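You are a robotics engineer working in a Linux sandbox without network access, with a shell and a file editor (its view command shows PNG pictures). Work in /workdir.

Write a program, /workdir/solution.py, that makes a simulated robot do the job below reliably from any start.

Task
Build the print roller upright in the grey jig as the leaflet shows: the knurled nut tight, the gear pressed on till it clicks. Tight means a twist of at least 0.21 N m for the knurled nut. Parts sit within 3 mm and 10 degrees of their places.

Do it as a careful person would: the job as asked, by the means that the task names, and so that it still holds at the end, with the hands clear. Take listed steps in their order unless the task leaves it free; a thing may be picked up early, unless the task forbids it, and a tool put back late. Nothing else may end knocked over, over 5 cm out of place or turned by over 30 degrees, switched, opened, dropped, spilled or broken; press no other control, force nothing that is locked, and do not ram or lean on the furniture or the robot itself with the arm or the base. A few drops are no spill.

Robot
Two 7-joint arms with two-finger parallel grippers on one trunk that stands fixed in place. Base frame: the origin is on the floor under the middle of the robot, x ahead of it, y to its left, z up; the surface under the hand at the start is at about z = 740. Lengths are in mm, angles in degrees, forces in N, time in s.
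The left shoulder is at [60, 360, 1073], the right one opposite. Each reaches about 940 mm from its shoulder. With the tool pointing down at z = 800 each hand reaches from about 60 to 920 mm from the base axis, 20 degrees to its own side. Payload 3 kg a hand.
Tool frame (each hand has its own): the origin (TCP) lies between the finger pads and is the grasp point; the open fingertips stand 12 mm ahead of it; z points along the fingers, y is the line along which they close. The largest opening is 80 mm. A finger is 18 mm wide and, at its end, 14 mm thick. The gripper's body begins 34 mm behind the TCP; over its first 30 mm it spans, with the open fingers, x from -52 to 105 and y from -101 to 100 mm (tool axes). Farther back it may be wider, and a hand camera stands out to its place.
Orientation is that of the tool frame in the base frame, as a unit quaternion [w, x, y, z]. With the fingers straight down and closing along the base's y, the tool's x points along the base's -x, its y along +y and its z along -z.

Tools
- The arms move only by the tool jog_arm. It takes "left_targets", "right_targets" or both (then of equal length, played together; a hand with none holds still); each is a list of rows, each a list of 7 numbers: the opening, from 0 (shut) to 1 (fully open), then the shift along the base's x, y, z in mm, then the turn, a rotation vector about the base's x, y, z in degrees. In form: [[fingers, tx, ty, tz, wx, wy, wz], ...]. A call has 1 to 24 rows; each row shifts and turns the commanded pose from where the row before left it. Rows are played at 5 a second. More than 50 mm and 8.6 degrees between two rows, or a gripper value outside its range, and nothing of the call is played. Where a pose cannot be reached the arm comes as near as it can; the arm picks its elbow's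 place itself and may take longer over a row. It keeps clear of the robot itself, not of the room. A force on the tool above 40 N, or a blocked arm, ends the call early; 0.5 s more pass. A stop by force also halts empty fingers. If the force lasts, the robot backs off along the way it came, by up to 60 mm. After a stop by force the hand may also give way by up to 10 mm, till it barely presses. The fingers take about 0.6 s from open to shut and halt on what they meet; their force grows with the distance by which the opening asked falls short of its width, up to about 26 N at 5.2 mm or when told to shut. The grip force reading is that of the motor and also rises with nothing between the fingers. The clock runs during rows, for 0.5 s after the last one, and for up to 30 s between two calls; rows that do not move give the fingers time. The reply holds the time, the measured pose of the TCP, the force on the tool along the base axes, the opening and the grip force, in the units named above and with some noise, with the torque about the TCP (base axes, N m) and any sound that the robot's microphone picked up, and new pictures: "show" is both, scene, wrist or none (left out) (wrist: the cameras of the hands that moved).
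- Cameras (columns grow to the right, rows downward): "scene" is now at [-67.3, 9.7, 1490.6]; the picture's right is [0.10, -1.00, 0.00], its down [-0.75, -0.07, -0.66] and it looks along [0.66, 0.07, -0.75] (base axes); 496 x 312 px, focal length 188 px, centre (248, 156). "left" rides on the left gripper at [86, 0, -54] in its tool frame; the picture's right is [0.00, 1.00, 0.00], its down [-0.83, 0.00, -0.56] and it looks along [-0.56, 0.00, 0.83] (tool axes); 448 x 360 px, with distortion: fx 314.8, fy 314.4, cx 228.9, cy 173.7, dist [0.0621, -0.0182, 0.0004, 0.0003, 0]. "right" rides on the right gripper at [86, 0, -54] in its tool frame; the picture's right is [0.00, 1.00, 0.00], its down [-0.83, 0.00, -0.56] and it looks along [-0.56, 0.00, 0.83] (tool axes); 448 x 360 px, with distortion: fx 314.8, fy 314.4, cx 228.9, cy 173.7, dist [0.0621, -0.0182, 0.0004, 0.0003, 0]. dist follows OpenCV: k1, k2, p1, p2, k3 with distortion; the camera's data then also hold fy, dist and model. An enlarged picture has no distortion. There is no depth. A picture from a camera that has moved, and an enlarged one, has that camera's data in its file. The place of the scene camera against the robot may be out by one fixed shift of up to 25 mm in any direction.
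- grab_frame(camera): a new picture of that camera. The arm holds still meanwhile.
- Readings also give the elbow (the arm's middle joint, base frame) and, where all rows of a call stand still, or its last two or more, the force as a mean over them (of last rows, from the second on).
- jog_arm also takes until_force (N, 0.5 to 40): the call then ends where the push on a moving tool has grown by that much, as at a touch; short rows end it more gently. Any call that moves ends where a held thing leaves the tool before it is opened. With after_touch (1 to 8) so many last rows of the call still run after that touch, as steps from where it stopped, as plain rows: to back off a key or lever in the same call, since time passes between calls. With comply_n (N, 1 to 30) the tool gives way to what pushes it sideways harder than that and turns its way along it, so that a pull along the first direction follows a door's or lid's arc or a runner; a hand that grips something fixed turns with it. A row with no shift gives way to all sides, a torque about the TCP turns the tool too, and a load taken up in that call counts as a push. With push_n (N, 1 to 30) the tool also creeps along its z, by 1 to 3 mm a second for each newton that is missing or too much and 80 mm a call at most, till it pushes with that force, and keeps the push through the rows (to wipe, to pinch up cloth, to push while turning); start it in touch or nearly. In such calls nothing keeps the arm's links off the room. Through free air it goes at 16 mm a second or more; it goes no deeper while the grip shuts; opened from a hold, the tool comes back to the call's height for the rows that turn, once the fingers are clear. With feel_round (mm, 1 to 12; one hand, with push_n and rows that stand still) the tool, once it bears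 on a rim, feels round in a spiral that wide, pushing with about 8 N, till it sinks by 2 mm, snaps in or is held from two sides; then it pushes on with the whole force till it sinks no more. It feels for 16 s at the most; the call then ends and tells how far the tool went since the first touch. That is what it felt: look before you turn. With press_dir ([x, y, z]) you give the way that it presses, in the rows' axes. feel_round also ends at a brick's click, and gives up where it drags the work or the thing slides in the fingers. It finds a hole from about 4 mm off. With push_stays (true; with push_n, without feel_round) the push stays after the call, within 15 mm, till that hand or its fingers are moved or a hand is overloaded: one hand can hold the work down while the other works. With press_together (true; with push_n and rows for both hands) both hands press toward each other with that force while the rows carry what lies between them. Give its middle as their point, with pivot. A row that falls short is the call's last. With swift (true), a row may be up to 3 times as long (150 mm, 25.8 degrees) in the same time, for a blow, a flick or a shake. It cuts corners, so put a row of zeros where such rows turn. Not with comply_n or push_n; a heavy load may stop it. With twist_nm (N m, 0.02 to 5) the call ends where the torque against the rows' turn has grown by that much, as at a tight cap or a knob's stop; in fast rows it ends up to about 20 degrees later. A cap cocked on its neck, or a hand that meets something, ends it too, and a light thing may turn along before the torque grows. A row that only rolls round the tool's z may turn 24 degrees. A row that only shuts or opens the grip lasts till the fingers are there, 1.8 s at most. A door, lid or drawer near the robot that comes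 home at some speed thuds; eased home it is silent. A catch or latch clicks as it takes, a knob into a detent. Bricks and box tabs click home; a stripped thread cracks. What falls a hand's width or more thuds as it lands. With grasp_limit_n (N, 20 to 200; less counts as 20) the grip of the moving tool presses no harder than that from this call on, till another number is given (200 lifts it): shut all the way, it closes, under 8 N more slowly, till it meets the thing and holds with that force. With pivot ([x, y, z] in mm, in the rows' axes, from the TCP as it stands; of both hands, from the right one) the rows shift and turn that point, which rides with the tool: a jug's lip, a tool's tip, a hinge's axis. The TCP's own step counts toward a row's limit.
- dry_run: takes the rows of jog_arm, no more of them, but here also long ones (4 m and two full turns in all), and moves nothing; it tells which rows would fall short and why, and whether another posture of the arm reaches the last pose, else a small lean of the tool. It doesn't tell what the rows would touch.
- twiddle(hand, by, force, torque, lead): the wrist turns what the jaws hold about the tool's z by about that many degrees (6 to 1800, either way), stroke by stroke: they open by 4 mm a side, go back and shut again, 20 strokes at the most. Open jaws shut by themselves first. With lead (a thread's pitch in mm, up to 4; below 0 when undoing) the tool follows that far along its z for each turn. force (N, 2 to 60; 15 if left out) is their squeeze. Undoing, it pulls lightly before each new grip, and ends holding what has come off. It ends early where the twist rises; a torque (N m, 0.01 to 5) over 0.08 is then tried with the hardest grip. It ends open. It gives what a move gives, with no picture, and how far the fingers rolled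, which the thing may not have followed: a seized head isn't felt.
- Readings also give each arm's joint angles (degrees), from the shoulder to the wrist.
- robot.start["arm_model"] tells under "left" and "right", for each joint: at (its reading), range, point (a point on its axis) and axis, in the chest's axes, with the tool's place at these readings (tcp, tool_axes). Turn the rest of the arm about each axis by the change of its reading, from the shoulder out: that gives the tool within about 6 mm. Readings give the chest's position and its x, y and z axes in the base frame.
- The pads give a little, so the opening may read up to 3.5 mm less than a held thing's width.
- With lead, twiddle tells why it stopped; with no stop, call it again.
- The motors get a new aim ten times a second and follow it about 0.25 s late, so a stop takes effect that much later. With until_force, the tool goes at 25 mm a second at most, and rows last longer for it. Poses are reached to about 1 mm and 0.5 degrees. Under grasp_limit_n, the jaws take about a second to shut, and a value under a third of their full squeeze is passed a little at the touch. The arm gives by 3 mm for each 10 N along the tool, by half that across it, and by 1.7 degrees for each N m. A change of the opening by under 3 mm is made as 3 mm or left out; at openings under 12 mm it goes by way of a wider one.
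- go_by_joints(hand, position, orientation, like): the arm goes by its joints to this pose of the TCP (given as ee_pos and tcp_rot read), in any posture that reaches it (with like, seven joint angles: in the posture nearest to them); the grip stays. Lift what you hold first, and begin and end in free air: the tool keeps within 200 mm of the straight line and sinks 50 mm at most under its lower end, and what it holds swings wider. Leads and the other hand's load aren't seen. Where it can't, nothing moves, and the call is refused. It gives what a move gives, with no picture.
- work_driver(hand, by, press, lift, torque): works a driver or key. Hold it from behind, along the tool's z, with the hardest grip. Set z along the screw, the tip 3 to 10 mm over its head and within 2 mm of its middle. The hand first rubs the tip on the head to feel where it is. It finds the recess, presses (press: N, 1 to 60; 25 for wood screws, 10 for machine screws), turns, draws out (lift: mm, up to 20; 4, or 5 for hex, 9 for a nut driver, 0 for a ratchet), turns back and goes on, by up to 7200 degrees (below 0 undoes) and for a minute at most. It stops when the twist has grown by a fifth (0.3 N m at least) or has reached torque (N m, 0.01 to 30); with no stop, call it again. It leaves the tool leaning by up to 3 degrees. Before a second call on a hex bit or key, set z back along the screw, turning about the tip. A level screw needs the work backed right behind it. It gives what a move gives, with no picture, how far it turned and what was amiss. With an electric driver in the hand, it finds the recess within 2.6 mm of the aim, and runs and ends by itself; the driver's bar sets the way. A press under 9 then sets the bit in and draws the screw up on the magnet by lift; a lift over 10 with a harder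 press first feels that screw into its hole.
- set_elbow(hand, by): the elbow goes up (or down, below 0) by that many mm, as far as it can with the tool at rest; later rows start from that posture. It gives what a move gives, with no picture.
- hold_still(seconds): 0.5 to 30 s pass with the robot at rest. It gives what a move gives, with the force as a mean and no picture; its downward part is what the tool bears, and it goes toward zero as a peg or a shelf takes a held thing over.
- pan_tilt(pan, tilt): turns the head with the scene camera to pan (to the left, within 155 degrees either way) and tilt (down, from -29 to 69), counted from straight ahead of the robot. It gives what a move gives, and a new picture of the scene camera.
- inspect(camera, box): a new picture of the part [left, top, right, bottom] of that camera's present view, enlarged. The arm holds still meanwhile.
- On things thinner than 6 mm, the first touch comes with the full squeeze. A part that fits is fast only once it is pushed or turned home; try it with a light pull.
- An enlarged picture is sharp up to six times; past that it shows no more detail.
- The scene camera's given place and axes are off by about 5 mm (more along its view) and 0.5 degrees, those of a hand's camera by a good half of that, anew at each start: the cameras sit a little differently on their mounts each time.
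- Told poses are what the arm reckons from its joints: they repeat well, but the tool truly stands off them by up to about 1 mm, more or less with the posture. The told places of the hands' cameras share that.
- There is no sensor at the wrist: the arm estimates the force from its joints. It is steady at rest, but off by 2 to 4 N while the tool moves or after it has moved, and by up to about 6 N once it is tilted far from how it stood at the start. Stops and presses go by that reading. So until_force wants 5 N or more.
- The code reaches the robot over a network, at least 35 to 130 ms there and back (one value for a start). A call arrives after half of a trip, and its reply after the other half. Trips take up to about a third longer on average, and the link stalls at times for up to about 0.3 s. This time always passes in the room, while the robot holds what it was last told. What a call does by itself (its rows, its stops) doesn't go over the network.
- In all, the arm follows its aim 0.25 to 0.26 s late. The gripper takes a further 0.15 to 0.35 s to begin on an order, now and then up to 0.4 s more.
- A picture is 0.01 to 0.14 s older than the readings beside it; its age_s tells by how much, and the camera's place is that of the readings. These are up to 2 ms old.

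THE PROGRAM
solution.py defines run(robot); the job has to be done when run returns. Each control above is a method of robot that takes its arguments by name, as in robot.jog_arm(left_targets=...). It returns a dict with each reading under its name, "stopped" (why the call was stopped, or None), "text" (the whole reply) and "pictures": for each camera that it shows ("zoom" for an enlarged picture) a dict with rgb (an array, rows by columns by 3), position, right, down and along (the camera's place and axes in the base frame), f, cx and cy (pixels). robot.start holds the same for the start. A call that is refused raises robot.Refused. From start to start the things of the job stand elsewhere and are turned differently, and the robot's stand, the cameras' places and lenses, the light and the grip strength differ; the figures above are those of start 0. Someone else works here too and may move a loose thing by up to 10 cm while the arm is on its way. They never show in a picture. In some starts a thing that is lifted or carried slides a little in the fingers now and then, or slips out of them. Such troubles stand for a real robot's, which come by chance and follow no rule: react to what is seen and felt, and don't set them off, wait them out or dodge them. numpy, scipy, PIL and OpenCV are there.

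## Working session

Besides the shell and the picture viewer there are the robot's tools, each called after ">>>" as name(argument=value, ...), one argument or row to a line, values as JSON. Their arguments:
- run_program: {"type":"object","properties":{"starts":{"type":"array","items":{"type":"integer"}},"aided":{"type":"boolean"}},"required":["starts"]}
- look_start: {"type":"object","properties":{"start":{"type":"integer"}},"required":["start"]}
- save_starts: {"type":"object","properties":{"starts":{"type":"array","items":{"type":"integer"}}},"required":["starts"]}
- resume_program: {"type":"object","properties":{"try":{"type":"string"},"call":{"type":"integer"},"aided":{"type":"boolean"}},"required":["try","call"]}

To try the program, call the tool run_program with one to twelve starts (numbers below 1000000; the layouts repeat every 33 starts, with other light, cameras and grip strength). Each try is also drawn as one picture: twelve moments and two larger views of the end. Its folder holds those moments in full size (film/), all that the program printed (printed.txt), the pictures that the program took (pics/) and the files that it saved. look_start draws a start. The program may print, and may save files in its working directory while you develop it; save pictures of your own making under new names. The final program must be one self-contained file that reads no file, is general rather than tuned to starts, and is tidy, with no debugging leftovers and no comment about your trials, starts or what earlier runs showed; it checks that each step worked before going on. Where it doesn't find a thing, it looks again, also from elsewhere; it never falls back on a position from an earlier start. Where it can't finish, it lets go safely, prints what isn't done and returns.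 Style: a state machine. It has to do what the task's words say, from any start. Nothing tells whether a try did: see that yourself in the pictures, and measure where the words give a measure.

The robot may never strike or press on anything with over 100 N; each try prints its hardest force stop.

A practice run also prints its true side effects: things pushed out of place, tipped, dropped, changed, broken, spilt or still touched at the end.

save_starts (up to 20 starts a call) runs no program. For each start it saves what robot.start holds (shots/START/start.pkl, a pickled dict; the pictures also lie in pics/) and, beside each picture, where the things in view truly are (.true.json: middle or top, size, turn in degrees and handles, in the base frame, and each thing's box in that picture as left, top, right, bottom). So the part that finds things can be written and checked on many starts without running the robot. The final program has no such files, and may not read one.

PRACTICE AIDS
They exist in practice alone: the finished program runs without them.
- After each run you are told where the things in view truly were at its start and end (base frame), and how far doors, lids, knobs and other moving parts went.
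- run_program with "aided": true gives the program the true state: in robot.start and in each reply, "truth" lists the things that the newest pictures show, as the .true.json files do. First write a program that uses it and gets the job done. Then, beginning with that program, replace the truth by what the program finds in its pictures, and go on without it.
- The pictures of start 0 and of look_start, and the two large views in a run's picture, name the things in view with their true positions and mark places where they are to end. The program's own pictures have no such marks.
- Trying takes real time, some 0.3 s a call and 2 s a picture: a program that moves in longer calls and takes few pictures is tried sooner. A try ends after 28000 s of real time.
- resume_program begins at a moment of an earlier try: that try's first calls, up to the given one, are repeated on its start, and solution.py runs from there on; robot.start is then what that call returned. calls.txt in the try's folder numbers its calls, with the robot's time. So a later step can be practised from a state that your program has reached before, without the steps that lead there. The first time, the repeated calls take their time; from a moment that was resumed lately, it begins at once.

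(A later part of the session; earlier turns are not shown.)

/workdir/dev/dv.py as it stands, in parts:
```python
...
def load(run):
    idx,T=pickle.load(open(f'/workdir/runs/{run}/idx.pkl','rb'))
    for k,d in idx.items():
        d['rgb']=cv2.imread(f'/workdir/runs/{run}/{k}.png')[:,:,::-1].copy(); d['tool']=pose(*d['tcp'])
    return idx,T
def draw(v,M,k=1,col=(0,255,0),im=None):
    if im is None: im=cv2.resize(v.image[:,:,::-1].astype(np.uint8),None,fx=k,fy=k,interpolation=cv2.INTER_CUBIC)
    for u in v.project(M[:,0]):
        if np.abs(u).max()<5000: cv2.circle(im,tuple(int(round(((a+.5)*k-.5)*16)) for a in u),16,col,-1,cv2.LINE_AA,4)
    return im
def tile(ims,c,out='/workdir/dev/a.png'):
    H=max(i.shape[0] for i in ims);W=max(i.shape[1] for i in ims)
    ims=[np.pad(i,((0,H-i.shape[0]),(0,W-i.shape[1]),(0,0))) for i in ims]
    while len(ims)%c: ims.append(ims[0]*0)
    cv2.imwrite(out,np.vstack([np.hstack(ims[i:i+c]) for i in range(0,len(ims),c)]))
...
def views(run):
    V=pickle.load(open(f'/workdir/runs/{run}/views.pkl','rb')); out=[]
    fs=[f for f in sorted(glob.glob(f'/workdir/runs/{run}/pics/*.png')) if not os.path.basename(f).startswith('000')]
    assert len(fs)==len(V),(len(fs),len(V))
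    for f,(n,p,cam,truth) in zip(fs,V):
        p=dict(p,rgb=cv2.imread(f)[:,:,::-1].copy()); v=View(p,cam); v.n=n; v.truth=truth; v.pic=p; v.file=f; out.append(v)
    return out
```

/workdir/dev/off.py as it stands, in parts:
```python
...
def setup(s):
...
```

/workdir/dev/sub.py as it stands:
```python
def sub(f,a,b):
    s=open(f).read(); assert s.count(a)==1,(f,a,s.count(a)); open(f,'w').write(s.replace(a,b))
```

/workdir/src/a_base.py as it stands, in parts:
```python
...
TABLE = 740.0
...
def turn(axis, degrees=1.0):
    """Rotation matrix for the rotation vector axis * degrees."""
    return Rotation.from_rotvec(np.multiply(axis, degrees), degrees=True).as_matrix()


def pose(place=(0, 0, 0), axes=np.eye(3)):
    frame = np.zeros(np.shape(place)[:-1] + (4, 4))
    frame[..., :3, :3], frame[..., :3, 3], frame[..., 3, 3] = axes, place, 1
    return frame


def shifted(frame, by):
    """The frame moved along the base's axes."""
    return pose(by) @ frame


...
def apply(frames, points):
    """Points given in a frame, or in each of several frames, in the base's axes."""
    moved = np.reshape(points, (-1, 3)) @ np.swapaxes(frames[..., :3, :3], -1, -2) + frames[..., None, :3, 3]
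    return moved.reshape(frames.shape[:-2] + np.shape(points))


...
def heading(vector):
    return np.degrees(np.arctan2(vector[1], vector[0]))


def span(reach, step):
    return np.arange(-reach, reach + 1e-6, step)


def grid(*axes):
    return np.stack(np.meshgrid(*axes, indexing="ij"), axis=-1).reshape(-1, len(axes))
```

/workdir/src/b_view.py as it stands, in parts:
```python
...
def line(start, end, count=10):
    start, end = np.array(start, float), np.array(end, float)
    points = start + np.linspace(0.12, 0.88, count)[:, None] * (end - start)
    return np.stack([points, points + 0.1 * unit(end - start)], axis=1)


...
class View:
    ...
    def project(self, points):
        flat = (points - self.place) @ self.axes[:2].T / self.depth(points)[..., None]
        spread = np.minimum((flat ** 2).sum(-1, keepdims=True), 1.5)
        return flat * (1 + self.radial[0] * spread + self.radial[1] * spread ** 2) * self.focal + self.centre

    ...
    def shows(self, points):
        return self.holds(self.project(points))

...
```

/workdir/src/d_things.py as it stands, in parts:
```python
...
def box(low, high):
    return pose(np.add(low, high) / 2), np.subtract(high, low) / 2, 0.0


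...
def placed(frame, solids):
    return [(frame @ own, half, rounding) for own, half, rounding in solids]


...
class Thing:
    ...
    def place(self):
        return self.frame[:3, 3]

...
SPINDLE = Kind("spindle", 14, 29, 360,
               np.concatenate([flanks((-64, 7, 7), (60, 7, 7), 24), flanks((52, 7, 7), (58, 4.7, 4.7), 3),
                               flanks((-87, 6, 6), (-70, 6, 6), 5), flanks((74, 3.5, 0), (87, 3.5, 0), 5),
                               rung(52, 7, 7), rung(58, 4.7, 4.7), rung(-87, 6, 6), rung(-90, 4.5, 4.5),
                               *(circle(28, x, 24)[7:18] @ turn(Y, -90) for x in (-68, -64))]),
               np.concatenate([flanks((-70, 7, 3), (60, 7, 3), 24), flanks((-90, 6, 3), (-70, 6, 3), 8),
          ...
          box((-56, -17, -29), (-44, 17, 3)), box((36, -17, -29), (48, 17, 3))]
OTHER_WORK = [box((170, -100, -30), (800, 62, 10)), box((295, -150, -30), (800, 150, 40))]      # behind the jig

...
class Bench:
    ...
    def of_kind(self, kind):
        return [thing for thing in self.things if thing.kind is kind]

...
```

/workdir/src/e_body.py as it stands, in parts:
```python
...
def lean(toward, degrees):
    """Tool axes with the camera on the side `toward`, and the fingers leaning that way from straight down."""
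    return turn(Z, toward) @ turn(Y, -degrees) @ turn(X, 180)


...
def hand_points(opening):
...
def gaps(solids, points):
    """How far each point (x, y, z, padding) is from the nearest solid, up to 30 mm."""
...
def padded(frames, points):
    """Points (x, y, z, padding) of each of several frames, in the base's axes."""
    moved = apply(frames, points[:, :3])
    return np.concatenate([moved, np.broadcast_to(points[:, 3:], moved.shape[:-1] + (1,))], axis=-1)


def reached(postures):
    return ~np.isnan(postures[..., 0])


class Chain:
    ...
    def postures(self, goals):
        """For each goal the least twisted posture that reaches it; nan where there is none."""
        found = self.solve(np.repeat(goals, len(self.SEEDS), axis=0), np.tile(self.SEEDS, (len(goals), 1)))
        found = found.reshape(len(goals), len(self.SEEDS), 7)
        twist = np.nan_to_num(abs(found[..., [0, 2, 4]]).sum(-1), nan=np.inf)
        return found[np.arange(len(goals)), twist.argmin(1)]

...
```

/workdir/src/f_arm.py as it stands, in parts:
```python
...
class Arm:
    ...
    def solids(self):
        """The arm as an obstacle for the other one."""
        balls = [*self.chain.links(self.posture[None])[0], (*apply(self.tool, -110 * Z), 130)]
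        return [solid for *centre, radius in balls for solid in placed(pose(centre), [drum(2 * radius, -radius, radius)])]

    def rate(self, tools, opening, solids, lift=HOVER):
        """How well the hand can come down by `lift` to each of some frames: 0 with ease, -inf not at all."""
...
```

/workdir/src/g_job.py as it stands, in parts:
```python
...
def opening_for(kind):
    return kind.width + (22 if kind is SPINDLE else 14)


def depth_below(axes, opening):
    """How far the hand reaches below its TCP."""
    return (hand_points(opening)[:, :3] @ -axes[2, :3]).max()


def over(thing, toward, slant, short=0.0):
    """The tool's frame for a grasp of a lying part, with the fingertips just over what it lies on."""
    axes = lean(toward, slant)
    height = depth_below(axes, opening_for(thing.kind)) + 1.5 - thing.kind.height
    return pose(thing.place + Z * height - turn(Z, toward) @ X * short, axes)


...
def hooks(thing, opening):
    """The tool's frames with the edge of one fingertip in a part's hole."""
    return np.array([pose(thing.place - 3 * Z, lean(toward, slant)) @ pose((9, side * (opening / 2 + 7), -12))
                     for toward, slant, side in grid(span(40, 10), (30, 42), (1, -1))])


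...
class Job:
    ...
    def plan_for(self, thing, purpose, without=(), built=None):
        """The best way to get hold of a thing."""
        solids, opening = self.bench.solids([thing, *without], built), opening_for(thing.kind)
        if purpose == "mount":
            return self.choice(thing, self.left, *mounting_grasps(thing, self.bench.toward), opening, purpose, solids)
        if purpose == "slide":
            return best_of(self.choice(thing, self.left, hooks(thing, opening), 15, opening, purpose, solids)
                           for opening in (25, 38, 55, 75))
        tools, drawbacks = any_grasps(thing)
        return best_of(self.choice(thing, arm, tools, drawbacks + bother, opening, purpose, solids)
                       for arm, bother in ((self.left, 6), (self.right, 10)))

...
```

```bash
cd /workdir/dev && cat > t4.py <<'EOF'
from off import *
for s,x in ((26,935),(19,940),(6,943)):
    j=setup(s); a=j.left; b=j.bench
    print(s,[(t.kind.name[:3],t.place[:2].tolist()) for t in b.things if t.place[0]>700])
    th=[t for t in b.things if t.place[0]==x][0]
    tools=[];ways=[]
    for toward in range(-90,91,10):
        for slant in (20,30,35,40,45,50):
            for short in (0,5,9):
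                tools.append(over(th,toward,slant,short)); ways.append((toward,slant,short))
    tools=np.array(tools); ways=np.array(ways)
    q=a.chain.postures(tools); qh=a.chain.postures(shifted(tools,70*Z))
    sp=b.of_kind(SPINDLE)[0]
    r0=gaps(b.solids([th]),padded(tools,hand_points(opening_for(th.kind)))).min(1)
    r1=gaps(b.solids([th,sp],1),padded(tools,hand_points(opening_for(th.kind)))).min(1)
    for i in np.argsort(-np.nan_to_num(q[:,3])):
        if reached(q[i]) and max(r0[i],r1[i])>-6: print('  ',ways[i],q[i].round(),qh[i,3].round(),r0[i].round(),r1[i].round())
EOF
OMP_NUM_THREADS=1 python t4.py | cut -c1-250 | head -120
```

```text
26 [('spi', [763.0, 270.0]), ('red', [816.0, 29.0]), ('whi', [935.0, 276.0])]
   [ 0 50  9] [   9.   82.  -11.   52.  -12.   -4. -155.] 65.0 -7.0 -5.0
   [ 0 45  9] [   8.   81.   -6.   52.  -11.    3. -160.] 64.0 -5.0 -5.0
   [ 0 40  9] [   7.   80.   -3.   51.   -9.   10. -164.] 62.0 -5.0 -5.0
   [10 50  9] [  15.   83.  -23.   51.  -27.    2. -123.] 63.0 -7.0 -5.0
   [10 45  9] [  12.   81.  -15.   50.  -23.    8. -133.] 62.0 -5.0 -5.0
   [ 0 50  5] [   9.   84.  -10.   49.  -12.   -2. -156.] 63.0 -7.0 -5.0
   [ 0 45  5] [   7.   82.   -6.   49.  -11.    4. -161.] 62.0 -5.0 -5.0
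   [10 40  9] [  10.   80.   -9.   49.  -19.   14. -142.] 60.0 -5.0 -5.0
   [10 50  5] [  14.   84.  -21.   48.  -26.    3. -124.] 61.0 -7.0 -5.0
   [ 0 40  5] [   6.   81.   -3.   48.   -9.   11. -165.] 60.0 -5.0 -5.0
   [10 45  5] [  11.   82.  -14.   48.  -22.    9. -135.] 60.0 -5.0 -5.0
   [-10  35   9] [   0.   81.    9.   47.   -9.   18. -183.] 59.0 -5.0 -5.0
   [ 0 35  9] [   6.   80.   -1.   47.   -7.   18. -167.] 59.0 -5.0 -5.0
   [20 45  9] [  13.   82.  -17.   47.  -32.   16. -116.] 57.0 -5.0 -5.0
   [10 40  5] [   9.   82.   -9.   46.  -18.   15. -143.] 58.0 -5.0 -5.0
   [ 0 50  0] [   8.   86.   -9.   45.  -11.   -0. -157.] 60.0 -7.0 -5.0
   [ 0 45  0] [   7.   84.   -5.   45.  -10.    6. -162.] 59.0 -5.0 -5.0
   [20 50  9] [  9.  81.  -8.  45. -59.  17. -97.] 57.0 -5.0 -5.0
   [10 35  9] [   9.   81.   -6.   45.  -14.   21. -149.] 57.0 -5.0 -5.0
   [20 40  9] [  12.   82.  -12.   44.  -25.   21. -126.] 55.0 -5.0 -5.0
   [10 50  0] [  13.   86.  -20.   44.  -25.    5. -127.] 59.0 -7.0 -5.0
   [20 45  5] [  13.   83.  -16.   44.  -30.   18. -117.] 55.0 -5.0 -5.0
   [-10  35   5] [   1.   83.    9.   44.   -9.   19. -184.] 56.0 -5.0 -5.0
   [ 0 35  5] [   6.   82.   -2.   44.   -7.   20. -168.] 56.0 -5.0 -5.0
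   [10 45  0] [  10.   84.  -13.   44.  -20.   11. -137.] 58.0 -5.0 -5.0
   [ 0 40  0] [   6.   84.   -3.   43.   -8.   13. -166.] 57.0 -5.0 -5.0
   [20 50  5] [   9.   83.   -9.   43.  -56.   18. -100.] 55.0 -5.0 -5.0
   [10 35  5] [   9.   83.   -6.   41.  -13.   23. -150.] 55.0 -5.0 -5.0
   [20 40  5] [  11.   84.  -12.   41.  -23.   23. -127.] 53.0 -5.0 -5.0
   [10 40  0] [   9.   85.   -9.   41.  -16.   18. -145.] 55.0 -5.0 -5.0
   [-10  30   9] [   1.   83.    8.   41.   -8.   27. -184.] 54.0 -5.0 -5.0
   [ 0 30  9] [   6.   83.   -1.   41.   -5.   27. -170.] 54.0 -5.0 -5.0
   [30 50  9] [ 11.  83.  -9.  40. -55.  28. -93.] 53.0 -5.0 -19.0
   [20 35  9] [   8.   84.   -4.   38.  -26.   29. -131.] 53.0 -5.0 -5.0
   [20 50  0] [   5.   85.    0.   37.  -64.   21. -101.] 53.0 -5.0 -5.0
   [-10  35   0] [   2.   86.    9.   37.   -8.   22. -184.] 53.0 -5.0 -5.0
   [ 0 35  0] [   6.   86.   -2.   37.   -5.   22. -169.] 53.0 -5.0 -5.0
   [30 50  5] [ 11.  86. -10.  37. -52.  29. -96.] 52.0 -5.0 -17.0
   [10 30  9] [   8.   84.   -5.   37.   -9.   31. -154.] 52.0 -5.0 -5.0
   [30 45  9] [   7.   85.    1.   37.  -55.   32. -102.] 52.0 -5.0 -12.0
   [20 45  0] [   6.   86.   -1.   36.  -49.   23. -114.] 52.0 -5.0 -5.0
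   [-10  30   5] [   2.   86.    8.   34.   -6.   30. -185.] 51.0 -5.0 -5.0
   [ 0 30  5] [   6.   86.   -1.   34.   -4.   30. -171.] 51.0 -5.0 -5.0
   [10 35  0] [   9.   88.   -8.   33.   -9.   27. -152.] 51.0 -5.0 -5.0
   [20 40  0] [   8.   88.   -4.   33.  -32.   27. -127.] 50.0 -5.0 -5.0
   [30 45  5] [   9.   87.   -3.   32.  -48.   33. -105.] 50.0 -5.0 -9.0
   [30 40  9] [   9.   87.   -4.   32.  -38.   35. -113.] 50.0 -5.0 -5.0
   [20 35  5] [   8.   87.   -3.   32.  -25.   32. -134.] 51.0 -5.0 -5.0
   [30 50  0] [  10.   90.   -7.   29.  -52.   31. -100.] 49.0 -5.0 -15.0
19 [('spi', [813.0, 420.0]), ('blu', [923.0, 196.0]), ('red', [761.0, 356.0]), ('whi', [940.0, 371.0]), ('blu', [707.0, 271.0]), ('knu', [724.0, 88.0])]
   [ 0 45  9] [  -2.   81.    2.   52.   -4.    2. -179.] 64.0 -5.0 -9.0
   [ 0 50  9] [  -2.   83.    2.   52.   -5.   -4. -178.] 65.0 -5.0 -16.0
   [10 50  9] [   6.   83.  -17.   51.  -16.   -2. -143.] 64.0 -5.0 -2.0
   [10 45  9] [   3.   81.  -10.   51.  -15.    4. -150.] 63.0 -5.0 1.0
   [ 0 40  9] [  -2.   80.    2.   50.   -2.    9. -180.] 62.0 -5.0 -1.0
   [-10  45   9] [ -15.   84.   24.   50.  -25.    6. -187.] 62.0 -5.0 -6.0
   [-10  50   9] [ -16.   86.   26.   50.  -28.   -0. -187.] 63.0 -5.0 -7.0
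   [10 40  9] [   2.   80.   -6.   50.  -12.   11. -156.] 61.0 -5.0 -0.0
   [20 50  9] [   9.   83.  -23.   49.  -31.    6. -115.] 62.0 -5.0 -25.0
   [ 0 45  5] [  -2.   82.    2.   49.   -3.    4. -180.] 62.0 -5.0 -5.0
   [ 0 50  5] [  -2.   84.    2.   49.   -4.   -3. -178.] 63.0 -5.0 -12.0
   [20 45  9] [   6.   81.  -16.   49.  -26.   11. -126.] 61.0 -5.0 -25.0
   [-10  40   9] [ -13.   83.   23.   49.  -22.   13. -188.] 60.0 -5.0 -5.0
   [10 50  5] [   5.   84.  -16.   48.  -16.   -0. -143.] 62.0 -5.0 0.0
   [10 45  5] [   3.   83.  -10.   48.  -14.    6. -151.] 61.0 -5.0 1.0
   [ 0 40  5] [  -2.   82.    2.   47.   -2.   11. -180.] 60.0 -5.0 0.0
   [-10  45   5] [ -14.   86.   25.   47.  -25.    7. -188.] 60.0 -5.0 -5.0
   [-10  50   5] [ -15.   88.   27.   47.  -28.    1. -188.] 61.0 -5.0 -7.0
   [ 0 35  9] [  -2.   81.    2.   47.   -2.   18. -180.] 58.0 -5.0 2.0
   [20 40  9] [   5.   81.  -11.   47.  -20.   17. -136.] 59.0 -5.0 -25.0
   [20 50  5] [   8.   84.  -22.   46.  -30.    7. -116.] 60.0 -5.0 -24.0
   [10 40  5] [   2.   82.   -6.   46.  -11.   13. -157.] 59.0 -5.0 0.0
   [10 35  9] [   1.   81.   -4.   46.   -9.   19. -161.] 58.0 -5.0 2.0
   [20 45  5] [   6.   83.  -16.   46.  -25.   12. -128.] 59.0 -5.0 -26.0
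   [-10  40   5] [ -13.   85.   23.   45.  -22.   14. -189.] 58.0 -5.0 -5.0
   [-10  35   9] [ -12.   83.   21.   45.  -19.   20. -189.] 57.0 -4.0 -3.0
   [-20  40   9] [ -21.   89.   41.   45.  -35.   20. -201.] 57.0 -5.0 -5.0
   [ 0 50  0] [  -2.   86.    2.   45.   -3.   -1. -180.] 60.0 -5.0 -7.0
   [ 0 45  0] [  -2.   85.    2.   45.   -2.    6. -180.] 59.0 -5.0 -1.0
   [-20  50   9] [  0.  82.   2.  44.  67.  15. 100.] 56.0 -5.0 -5.0
   [10 50  0] [   4.   86.  -15.   44.  -15.    2. -145.] 59.0 -5.0 1.0
   [10 45  0] [   2.   85.   -9.   44.  -13.    8. -152.] 58.0 -5.0 0.0
   [-20  45   9] [  4.  82.  -8.  44.  64.  20. 111.] 56.0 -5.0 -5.0
   [20 40  5] [   4.   83.  -11.   43.  -19.   18. -137.] 57.0 -5.0 -24.0
   [30 50  9] [  4.  82.  -9.  43. -57.  21. -96.] 56.0 -5.0 -48.0
   [ 0 35  5] [  -2.   83.    2.   43.   -2.   19. -180.] 56.0 -5.0 2.0
   [-10  50   0] [ -15.   90.   28.   43.  -27.    3. -190.] 58.0 -5.0 -6.0
   [-10  45   0] [ -13.   88.   26.   43.  -24.    9. -190.] 57.0 -5.0 -5.0
   [20 50  0] [   7.   86.  -21.   43.  -28.    9. -119.] 57.0 -5.0 -24.0
   [ 0 40  0] [  -2.   84.    2.   42.   -2.   13. -180.] 57.0 -4.0 0.0
   [30 45  9] [   4.   82.   -8.   42.  -45.   23. -108.] 55.0 -5.0 -51.0
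   [20 35  9] [   3.   82.   -8.   42.  -15.   24. -143.] 55.0 -5.0 -20.0
   [10 35  5] [   1.   83.   -4.   42.   -8.   21. -161.] 55.0 -5.0 2.0
   [-20  50   5] [  0.  83.   1.  42.  65.  16. 103.] 54.0 -5.0 -5.0
   [10 40  0] [   2.   85.   -6.   41.  -10.   15. -158.] 56.0 -5.0 1.0
   [20 45  0] [   5.   85.  -15.   41.  -23.   14. -131.] 56.0 -5.0 -26.0
   [-20  40   5] [ -19.   91.   42.   41.  -34.   21. -202.] 55.0 -5.0 -5.0
   [-10  35   5] [ -11.   85.   21.   41.  -18.   22. -190.] 54.0 -3.0 -3.0
   [-20  45   5] [  5.  84. -11.  40.  65.  22. 113.] 53.0 -5.0 -5.0
   [-10  40   0] [ -11.   87.   23.   40.  -20.   16. -191.] 55.0 -4.0 -4.0
   [-20  35   9] [ -18.   88.   38.   40.  -30.   27. -201.] 53.0 -5.0 -5.0
   [-30  45   9] [ -0.  83.  -4.  40.  60.  28. 104.] 53.0 -5.0 -5.0
   [ 0 30  9] [  -1.   83.    2.   40.   -2.   27. -181.] 53.0 -4.0 3.0
   [30 40  9] [   3.   83.   -7.   40.  -34.   27. -119.] 53.0 -5.0 -48.0
   [30 50  5] [ -0.  84.   0.  39. -66.  25. -96.] 54.0 -5.0 -46.0
   [-20  45   0] [ -20.   94.   47.   39.  -37.   17. -205.] 51.0 -5.0 -5.0
   [10 30  9] [   1.   84.   -3.   38.   -6.   29. -164.] 52.0 -4.0 5.0
   [30 45  5] [   0.   85.   -0.   38.  -53.   26. -108.] 53.0 -5.0 -53.0
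   [20 40  0] [   4.   86.  -11.   38.  -16.   21. -140.] 54.0 -5.0 -22.0
   [20 35  5] [   3.   85.   -8.   37.  -13.   26. -145.] 53.0 -5.0 -19.0
   [-20  50   0] [  2.  86.  -2.  37.  64.  17. 106.] 53.0 -5.0 -5.0
   [-10  30   9] [  -9.   85.   18.   37.  -15.   30. -190.] 52.0 -2.0 -2.0
   [-30  45   5] [ -0.  86.  -4.  36.  57.  29. 106.] 51.0 -5.0 -5.0
   [ 0 35  0] [  -1.   86.    2.   36.   -1.   23. -181.] 53.0 -2.0 2.0
   [-30  40   9] [  2.  85. -11.  36.  56.  33. 113.] 50.0 -5.0 -5.0
   [-20  40   0] [ -17.   93.   42.   35.  -31.   24. -205.] 52.0 -5.0 -5.0
   [-20  35   5] [ -15.   90.   37.   35.  -28.   29. -204.] 51.0 -5.0 -5.0
   [30 50  0] [   0.   87.   -1.   35.  -60.   25. -101.] 52.0 -5.0 -48.0
   [10 35  0] [   1.   87.   -4.   34.   -6.   25. -163.] 52.0 -5.0 3.0
```

>>> look_start(
  start=26,
)

```text
time_s: 0.0
left_ee_pos: [580.5, 339.6, 1037.9]
left_tcp_rot: [-0.001, 0.0, 1.0, 0.0]
left_contact_force: [0.0, 0.0, 0.0]
left_wrist_torque: [0.0, 0.0, 0.0]
left_width: 80.0
left_grasp_force: 0.0
left_joint angles: [2.6, -2.4, -0.4, 126.6, 0.0, 55.9, 2.2]
left_elbow: [128.9, 356.9, 1391.9]
right_ee_pos: [582.6, -163.6, 1049.3]
right_tcp_rot: [0.0, 0.0, 1.0, 0.0]
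right_contact_force: [0.0, 0.0, 0.0]
right_wrist_torque: [0.0, 0.0, 0.0]
right_width: 80.0
right_grasp_force: 0.0
right_joint angles: [15.9, 3.0, 4.8, 118.1, -0.3, 58.8, 20.8]
right_elbow: [153.0, -326.1, 1384.0]
chest position: [-0.2, -0.1, 1073.0]
chest axes: [[1.0, -0.0002, 0.0], [0.0002, 1.0, 0.0], [0.0, 0.0, 1.0]]
head pan, tilt: [7.9, 48.5]
pictures: runs/035_start26/pics/000_scene.png, runs/035_start26/pics/000_right.png, runs/035_start26/pics/000_left.png
```

View /workdir/runs/035_start26/pics/000_scene.png

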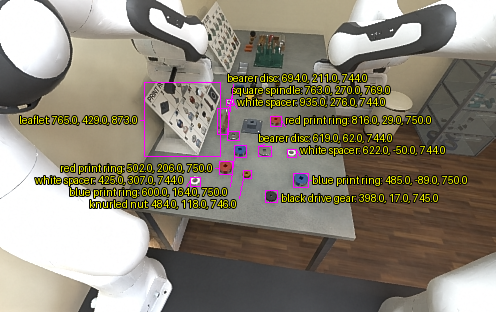

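```bash
cd /workdir && python - <<'EOF'
import pickle,cv2,numpy as np
ims=[]
for s in (26,19,6,13,5,0):
    d=pickle.load(open(f'shots/{s}/start.pkl','rb'))
    im=d['pictures']['scene']['rgb'][70:220,130:370,::-1]
    im=cv2.resize(im,None,fx=3,fy=3,interpolation=cv2.INTER_CUBIC); cv2.putText(im,str(s),(5,25),0,1,(0,255,0),2); ims.append(im)
cv2.imwrite('dev/a.png',np.vstack([np.hstack(ims[i:i+2]) for i in (0,2,4)]))
EOF
```

```text
(no output)
```

View /workdir/dev/a.png

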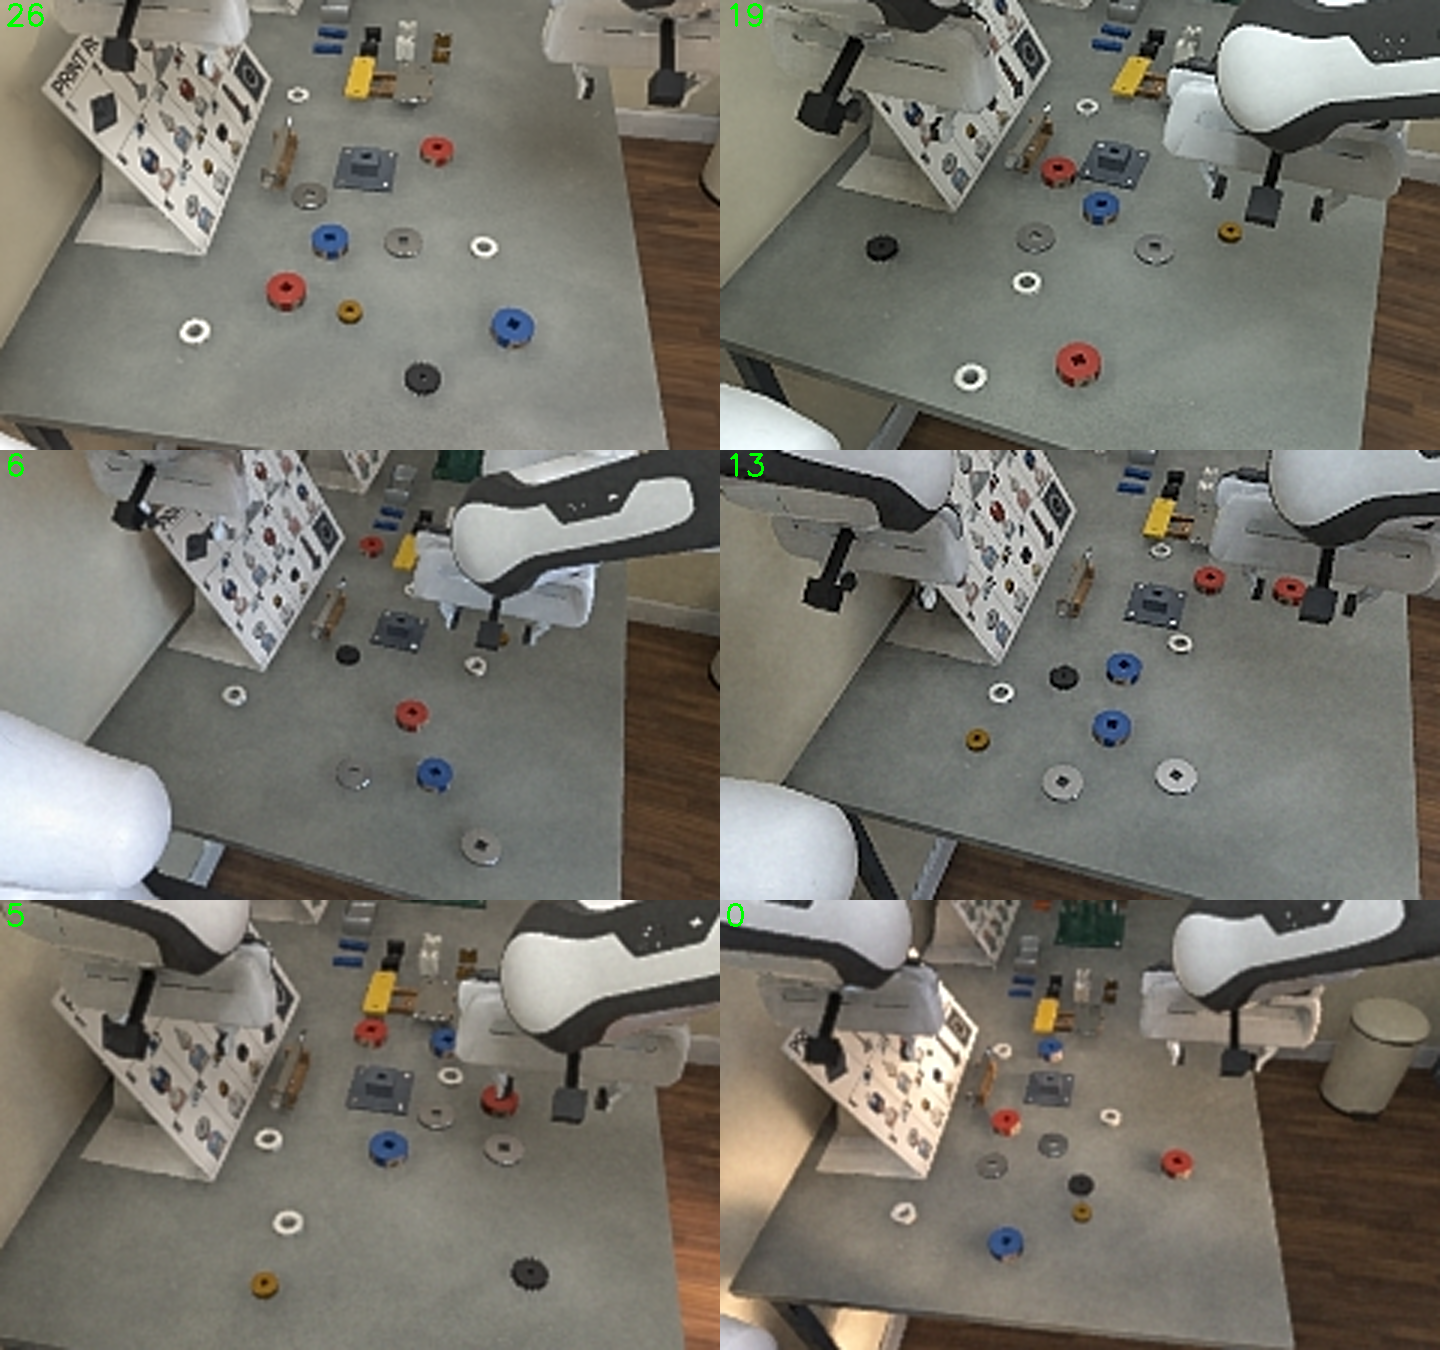

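```bash
cd /workdir/dev && cat > t4.py <<'EOF'
from off import *
for s,x in ((26,935),(19,940),(6,943),(29,857),(0,871),(2,884)):
    j=setup(s); a=j.left; b=j.bench
    th=[t for t in b.things if t.place[0]==x][0]; res=[]
    print(s,th.place,b.leaflet[:2,3],heading(b.leaflet[:,0]))
    for o in (0,25,38,45,55,65,75):
        ways=grid(span(40,10),(30,36,42),(1,-1),(-10,-5,0,5,10))
        tools=np.array([pose(th.place - 3 * Z, lean(t, sl)@turn(X,r)) @ pose((9, sd * (o / 2 + 7), -12)) for t,sl,sd,r in ways])
        m=a.rate(tools,o,b.solids([th])); r0=gaps(b.solids([th]),padded(tools,hand_points(o))).min(1)
        low=np.array([t[2,3]-depth_below(t,o)-TABLE for t in tools])
        res+=[(m[i].round(1),o,ways[i].tolist(),r0[i].round(1),low[i].round(1)) for i in range(len(m)) if m[i]>-np.inf and low[i]>1]
    for r in sorted(res,reverse=True)[:5]: print('   ',*r)
    for r in sorted([r for r in res if r[2][3]==0],reverse=True)[:2]: print(' 0 ',*r)
EOF
OMP_NUM_THREADS=1 python t4.py | cut -c1-250 | head -120
```

```text
26 [935. 276. 749.] [765. 334.] 0.0
    -17.5 55 [20.0, 42.0, 1.0, -10.0] 1.3 5.0
    -21.2 45 [10.0, 42.0, 1.0, 0.0] 0.3 6.0
 0  -21.2 45 [10.0, 42.0, 1.0, 0.0] 0.3 6.0
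19 [940. 371. 749.] [813. 465.] 0.0
    -0.8 75 [-20.0, 36.0, 1.0, 0.0] 7.9 6.0
    -0.9 45 [-20.0, 36.0, 1.0, 5.0] 8.9 1.3
    -1.2 65 [-20.0, 36.0, 1.0, 0.0] 10.1 6.0
    -1.2 38 [-20.0, 36.0, 1.0, 5.0] 9.3 1.8
    -1.4 75 [-10.0, 36.0, 1.0, 0.0] 5.8 6.0
 0  -0.8 75 [-20.0, 36.0, 1.0, 0.0] 7.9 6.0
 0  -1.2 65 [-20.0, 36.0, 1.0, 0.0] 10.1 6.0
6 [943. 306. 760.] [755.68 380.06] -2.0
    -7.5 25 [20.0, 42.0, 1.0, -10.0] 3.8 16.0
    -8.5 25 [-40.0, 42.0, 1.0, 10.0] 1.9 10.9
    -8.8 25 [10.0, 42.0, 1.0, -5.0] 2.6 16.5
    -9.0 0 [30.0, 42.0, 1.0, -10.0] 2.5 16.0
    -10.6 25 [40.0, 42.0, -1.0, -5.0] 1.1 14.0
 0  -12.0 45 [40.0, 36.0, -1.0, 0.0] 1.9 17.0
 0  -12.6 55 [40.0, 42.0, -1.0, 0.0] 0.2 17.0
29 [857. 365. 749.] [754.66 428.01] 1.0
0 [871. 250. 749.] [728.66 318.01] 1.0
    -2.6 55 [40.0, 30.0, -1.0, 10.0] 4.4 4.8
    -2.8 65 [40.0, 30.0, -1.0, 10.0] 4.2 4.8
    -4.5 75 [40.0, 36.0, -1.0, 10.0] 3.3 4.9
    -4.6 0 [30.0, 30.0, 1.0, 5.0] 3.2 4.3
    -6.3 38 [20.0, 30.0, 1.0, 5.0] 2.4 1.5
 0  -11.7 55 [30.0, 30.0, 1.0, 0.0] 0.3 6.0
 0  -11.7 45 [30.0, 30.0, 1.0, 0.0] 0.3 6.0
2 [884. 281. 749.] [599.34 326.01] -1.0
    -0.0 55 [40.0, 30.0, 1.0, -10.0] 7.7 4.8
    -0.1 65 [40.0, 30.0, 1.0, -10.0] 7.2 4.8
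    -0.1 25 [-40.0, 36.0, 1.0, 5.0] 7.5 2.7
    -0.5 0 [-40.0, 36.0, 1.0, 10.0] 6.6 2.9
    -0.6 38 [-40.0, 36.0, 1.0, 0.0] 6.2 6.0
 0  -0.6 38 [-40.0, 36.0, 1.0, 0.0] 6.2 6.0
 0  -2.4 25 [-40.0, 30.0, 1.0, 0.0] 12.8 6.0
```

```bash
cd /workdir/dev && cat > t5.py <<'EOF'
from off import *
j=setup(4); b=j.bench
V=views('030_start4')
ims=[]
def boxlines(solid):
    f,h,r=solid; c=grid((-1,1),(-1,1),(-1,1))*h
    L=[line(c[a],c[k],30) for a in range(8) for k in range(a) if (c[a]!=c[k]).sum()==1]
    return apply(f,np.concatenate(L))
P=b.jig[:3,3]+[200,30,-20]
for v in V[:40]:
    if v.shows(P):
        print(v.n,v.place)
        im=None
        for s in placed(b.jig,[box((170,-100,-30),(295,62,10))]): im=draw(v,boxlines(s),2,im=im)
        ims.append(im)
tile(ims[:4],2)
EOF
OMP_NUM_THREADS=1 python t5.py
```

```text
16 [ 842.3     3.41 1161.4 ]
20 [ 839.29  303.57 1161.94]
62 [ 716.12  -88.07 1009.79]
71 [ 712.    194.23 1062.05]
84 [ 710.38  213.85 1062.27]
92 [ 710.88  194.21 1061.93]
105 [ 711.28  211.74 1063.59]
113 [ 711.18  194.08 1061.98]
126 [ 711.4   212.33 1064.01]
134 [ 711.7   194.73 1061.31]
147 [ 711.32  209.47 1063.77]
155 [ 711.22  195.1  1061.72]
168 [ 711.25  212.48 1062.37]
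176 [ 710.54  194.26 1061.95]
190 [ 710.99  213.03 1062.96]
198 [ 711.    193.85 1061.51]
```

View /workdir/dev/a.png

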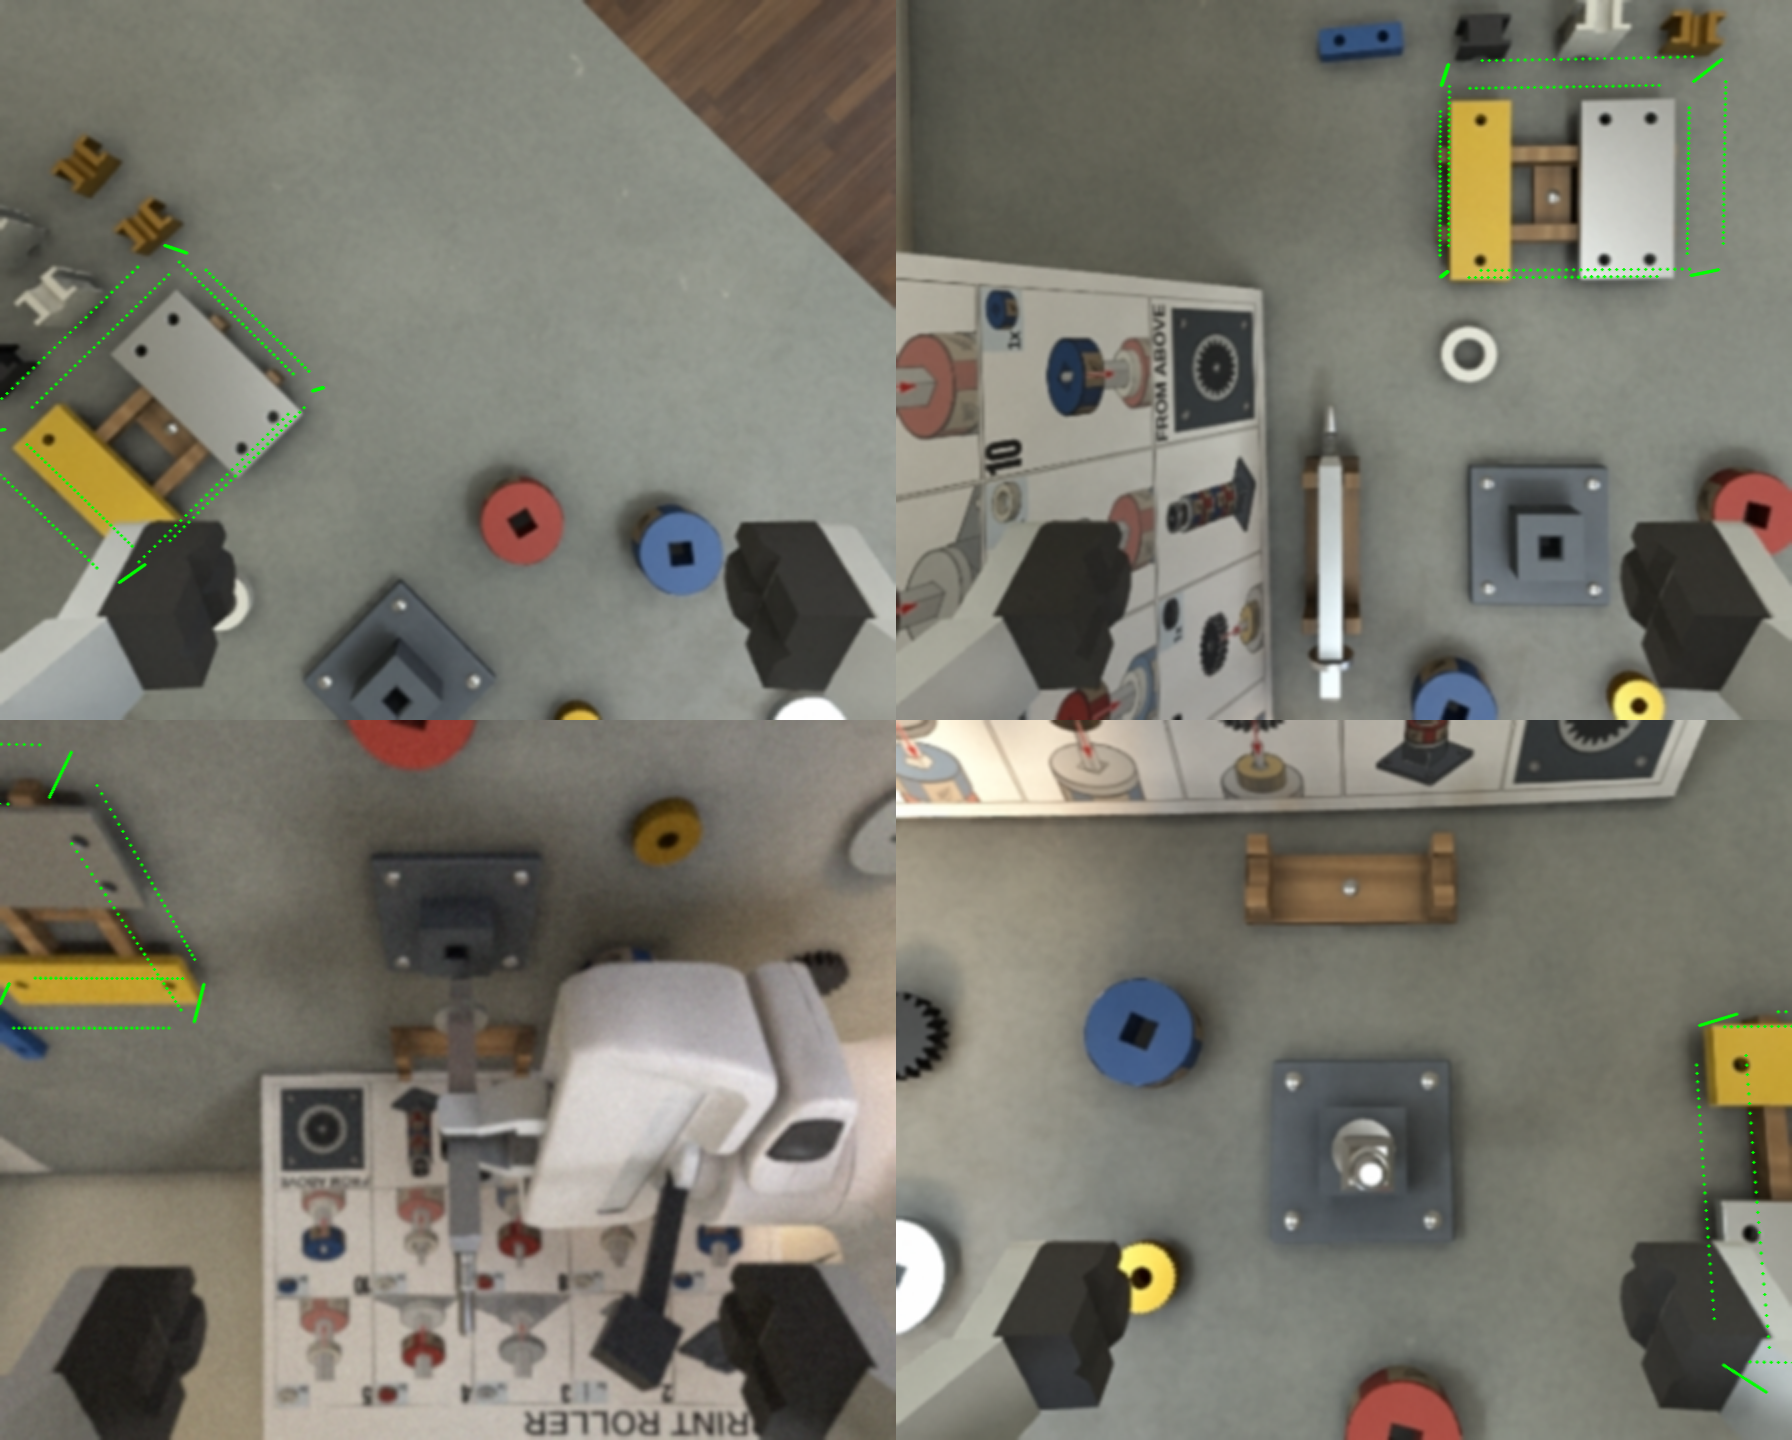

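```bash
cd /workdir/dev && cat > t5.py <<'EOF'
from off import *
j=setup(4); b=j.bench
V={v.n:v for v in views('030_start4')}
off={16:(0,0),20:(896,0),62:(0,720),71:(896,720)}
def tri(**k):
    f=lambda P: np.concatenate([V[int(n[1:])].project(P)-((np.array(u)-off[int(n[1:])]+.5)/2-.5) for n,u in k.items()])
    r=least_squares(f,b.jig[:3,3]+[200,0,0]); print(r.x-b.jig[:3,3],r.fun)
tri(v20=(1480,260),v71=(1740,1064),v62=(168,985))
tri(v20=(1480,120),v16=(48,439),v62=(22,985))
tri(v20=(1450,280),v71=(1713,1025),v62=(199,1003))
tri(v20=(1604,260),v16=(241,447),v62=(110,886),v71=(1750,1233))
tri(v20=(1674,277),v16=(303,412),v62=(98,808))
tri(v20=(1674,99),v16=(174,290))
EOF
OMP_NUM_THREADS=1 python t5.py; grep -n "OTHER" -r src_old lib1.py | head
```

```text
[178.6   39.94  -7.36] [-0.36 -0.25  0.89  0.46  1.44 -0.39]
[265.79  38.78  -7.  ] [ 0.97 -0.08 -1.27  0.12  0.89 -0.96]
[166.56  58.55  -6.74] [-0.08 -0.7   0.28  0.34  1.09  0.02]
[178.35 -38.26 -10.  ] [-0.37 -0.16 -1.15  0.79  0.58 -0.71  0.2   1.  ]
[165.34 -81.88 -12.05] [-0.83  1.6   0.24  0.84 -1.65 -0.09]
[277.86 -80.76 -10.33] [ 0.    0.16 -0.12 -0.12]
```

```bash
cd /workdir && cat > /tmp/e.py <<'EOF'
import sys; sys.path.insert(0,'dev')
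from sub import sub
g='src/g_job.py'; f='src/f_arm.py'
sub('src/d_things.py','box((170, -100, -30), (800, 62, 10))','box((165, -95, -30), (800, 62, -6))')
sub(g,'''    return np.array([pose(thing.place - 3 * Z, lean(toward, slant)) @ pose((9, side * (opening / 2 + 7), -12))
                     for toward, slant, side in grid(span(40, 10), (30, 42), (1, -1))])
''','''    return np.array([pose(thing.place - 3 * Z, lean(toward, slant) @ turn(X, -side * roll))
                     @ pose((9, side * (opening / 2 + 7), -12))
                     for toward, slant, side, roll in grid(span(40, 10), (30, 36, 42), (1, -1), (0, 8))])
''')
sub(g,'(25, 38, 55, 75)','(25, 45, 60, 75)')
EOF
python /tmp/e.py && cd dev && (OMP_NUM_THREADS=1 python off.py 19 26 29 > o0.txt & OMP_NUM_THREADS=1 python off.py 6 0 2 > o1.txt; wait); cat o0.txt o1.txt
```

```text
19 73s 2.8 side90 0:l-blu[923 196][az0 l40 r-0 gap12 j4=45 m-9] 0:SLIDE whi[940. 371.] o75 az-20 m-16 j4=49 [  0 -60   0] 0:l-whi[940 311][az20 l40 r-0 gap7 j4=35 m-14] spindle m-19 6:l-red[761 356][az90 l0 r-0 gap9 j4=87 m-6] 8:l-blu[707 271][az40 l0 r-0 gap12 j4=101 m-6]
26 142s 0.2 side-90 0:l-red[816  29][az-40 l15 r-0 gap12 j4=51 m-6] 0:SLIDE whi[935. 276.] o45 az10 m-30 j4=33 [-20   0   0] 0:SLIDE whi[915. 276.] o45 az30 m-15 j4=46 [0 0 0] 0:SLIDE whi[915. 276.] o45 az30 m-15 j4=46 [0 0 0] 0:SLIDE whi[915. 276.] o45 az30 m-15 j4=46 [0 0 0] 0:SLIDE whi[915. 276.] o45 az30 m-15 j4=46 [0 0 0] 0:SLIDE whi[915. 276.] o45 az30 m-15 j4=46 [0 0 0] 0:SLIDE whi[915. 276.] o45 az30 m-15 j4=46 [0 0 0] 0:SLIDE whi[915. 276.] o45 az30 m-15 j4=46 [0 0 0] 0:SLIDE whi[915. 276.] o45 az30 m-15 j4=46 [0 0 0] 0:SLIDE whi[915. 276.] o45 az30 m-15 j4=46 [0 0 0] 0:SLIDE whi[915. 276.] o45 az30 m-15 j4=46 [0 0 0] 0:SLIDE whi[915. 276.] o45 az30 m-15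 j4=46 [0 0 0] 0:SLIDE whi[915. 276.] o45 az30 m-15 j4=46 [0 0 0] 0:SLIDE whi[915. 276.] o45 az30 m-15 j4=46 [0 0 0] 0:SLIDE whi[915. 276.] o45 az30 m-15 j4=46 [0 0 0] 0:SLIDE whi[915. 276.] o45 az30 m-15 j4=46 [0 0 0] 0:SLIDE whi[915. 276.] o45 az30 m-15 j4=46 [0 0 0] 0:SLIDE whi[915. 276.] o45 az30 m-15 j4=46 [0 0 0] 0:SLIDE whi[915. 276.] o45 az30 m-15 j4=46 [0 0 0] 0:SLIDE whi[915. 276.] o45 az30 m-15 j4=46 [0 0 0] 0:SLIDE whi[915. 276.] o45 az30 m-15 j4=46 [0 0 0] 0:SLIDE whi[915. 276.] o45 az30 m-15 j4=46 [0 0 0] 0:SLIDE whi[915. 276.] o45 az30 m-15 j4=46 [0 0 0] 0:SLIDE whi[915. 276.] o45 az30 m-15 j4=46 [0 0 0] 0:SLIDE whi[915. 276.] o45 az30 m-15 j4=46 [0 0 0] 0:SLIDE whi[915. 276.] o45 az30 m-15 j4=46 [0 0 0] 0:SLIDE whi[915. 276.] o45 az30 m-15 j4=46 [0 0 0] 0:SLIDE whi[915. 276.] o45 az30 m-15 j4=46 [0 0 0]
29 60s 0.6 side90 0:l-blu[738 311][az80 l0 r-0 gap12 j4=93 m-6] 0:l-whi[857 365][az-60 l0 r-0 gap1 j4=32 m-30] 0:l-red[877 139][az0 l28 r-0 gap12 j4=56 m-7] spindle m-11
6 79s 0.3 side90 0:l-blu[825 109][az0 l15 r-0 gap11 j4=63 m-6] 0:l-whi[834 188][az0 l15 r-0 gap12 j4=70 m-6] 0:SLIDE red[943. 306.] o75 az40 m-17 j4=40 [-100  -15    0] 0:l-red[843 291][az140 l0 r-0 gap10 j4=48 m-6] spindle m-9
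0 142s 0.2 side-90 0:SLIDE whi[871. 250.] o60 az40 m-19 j4=65 [0 0 0] 0:SLIDE whi[871. 250.] o60 az40 m-19 j4=65 [0 0 0] 0:SLIDE whi[871. 250.] o60 az40 m-19 j4=65 [0 0 0] 0:SLIDE whi[871. 250.] o60 az40 m-19 j4=65 [0 0 0] 0:SLIDE whi[871. 250.] o60 az40 m-19 j4=65 [0 0 0] 0:SLIDE whi[871. 250.] o60 az40 m-19 j4=65 [0 0 0] 0:SLIDE whi[871. 250.] o60 az40 m-19 j4=65 [0 0 0] 0:SLIDE whi[871. 250.] o60 az40 m-19 j4=65 [0 0 0] 0:SLIDE whi[871. 250.] o60 az40 m-19 j4=65 [0 0 0] 0:SLIDE whi[871. 250.] o60 az40 m-19 j4=65 [0 0 0] 0:SLIDE whi[871. 250.] o60 az40 m-19 j4=65 [0 0 0] 0:SLIDE whi[871. 250.] o60 az40 m-19 j4=65 [0 0 0] 0:SLIDE whi[871. 250.] o60 az40 m-19 j4=65 [0 0 0] 0:SLIDE whi[871. 250.] o60 az40 m-19 j4=65 [0 0 0] 0:SLIDE whi[871. 250.] o60 az40 m-19 j4=65 [0 0 0] 0:SLIDE whi[871. 250.] o60 az40 m-19 j4=65 [0 0 0] 0:SLIDE whi[871. 250.] o60 az40 m-19 j4=65 [0 0 0] 0:SLIDE whi[871. 250.] o60 az40 m-19 j4=65 [0 0 0] 0:SLIDE whi[871. 250.] o60 az40 m-19 j4=65 [0 0 0] 0:SLIDE whi[871. 250.] o60 az40 m-19 j4=65 [0 0 0] 0:SLIDE whi[871. 250.] o60 az40 m-19 j4=65 [0 0 0] 0:SLIDE whi[871. 250.] o60 az40 m-19 j4=65 [0 0 0] 0:SLIDE whi[871. 250.] o60 az40 m-19 j4=65 [0 0 0] 0:SLIDE whi[871. 250.] o60 az40 m-19 j4=65 [0 0 0] 0:SLIDE whi[871. 250.] o60 az40 m-19 j4=65 [0 0 0] 0:SLIDE whi[871. 250.] o60 az40 m-19 j4=65 [0 0 0] 0:SLIDE whi[871. 250.] o60 az40 m-19 j4=65 [0 0 0] 0:SLIDE whi[871. 250.] o60 az40 m-19 j4=65 [0 0 0] 0:SLIDE whi[871. 250.] o60 az40 m-19 j4=65 [0 0 0]
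2 86s 0.4 side90 0:l-blu[805  66][az0 l15 r-0 gap12 j4=65 m-6] 0:l-whi[884 281][az50 l40 r-0 gap2 j4=53 m-15] spindle m-14 6:r-red[ 822 -105][az0 l15 r-0 gap12 j4=64 m-10] 10:l-knu[290 156][az110 l28 r-0 gap12 j4=152 m-7] 11:l-gea[363 232][az110 l28 r-0 gap12 j4=150 m-7]
```

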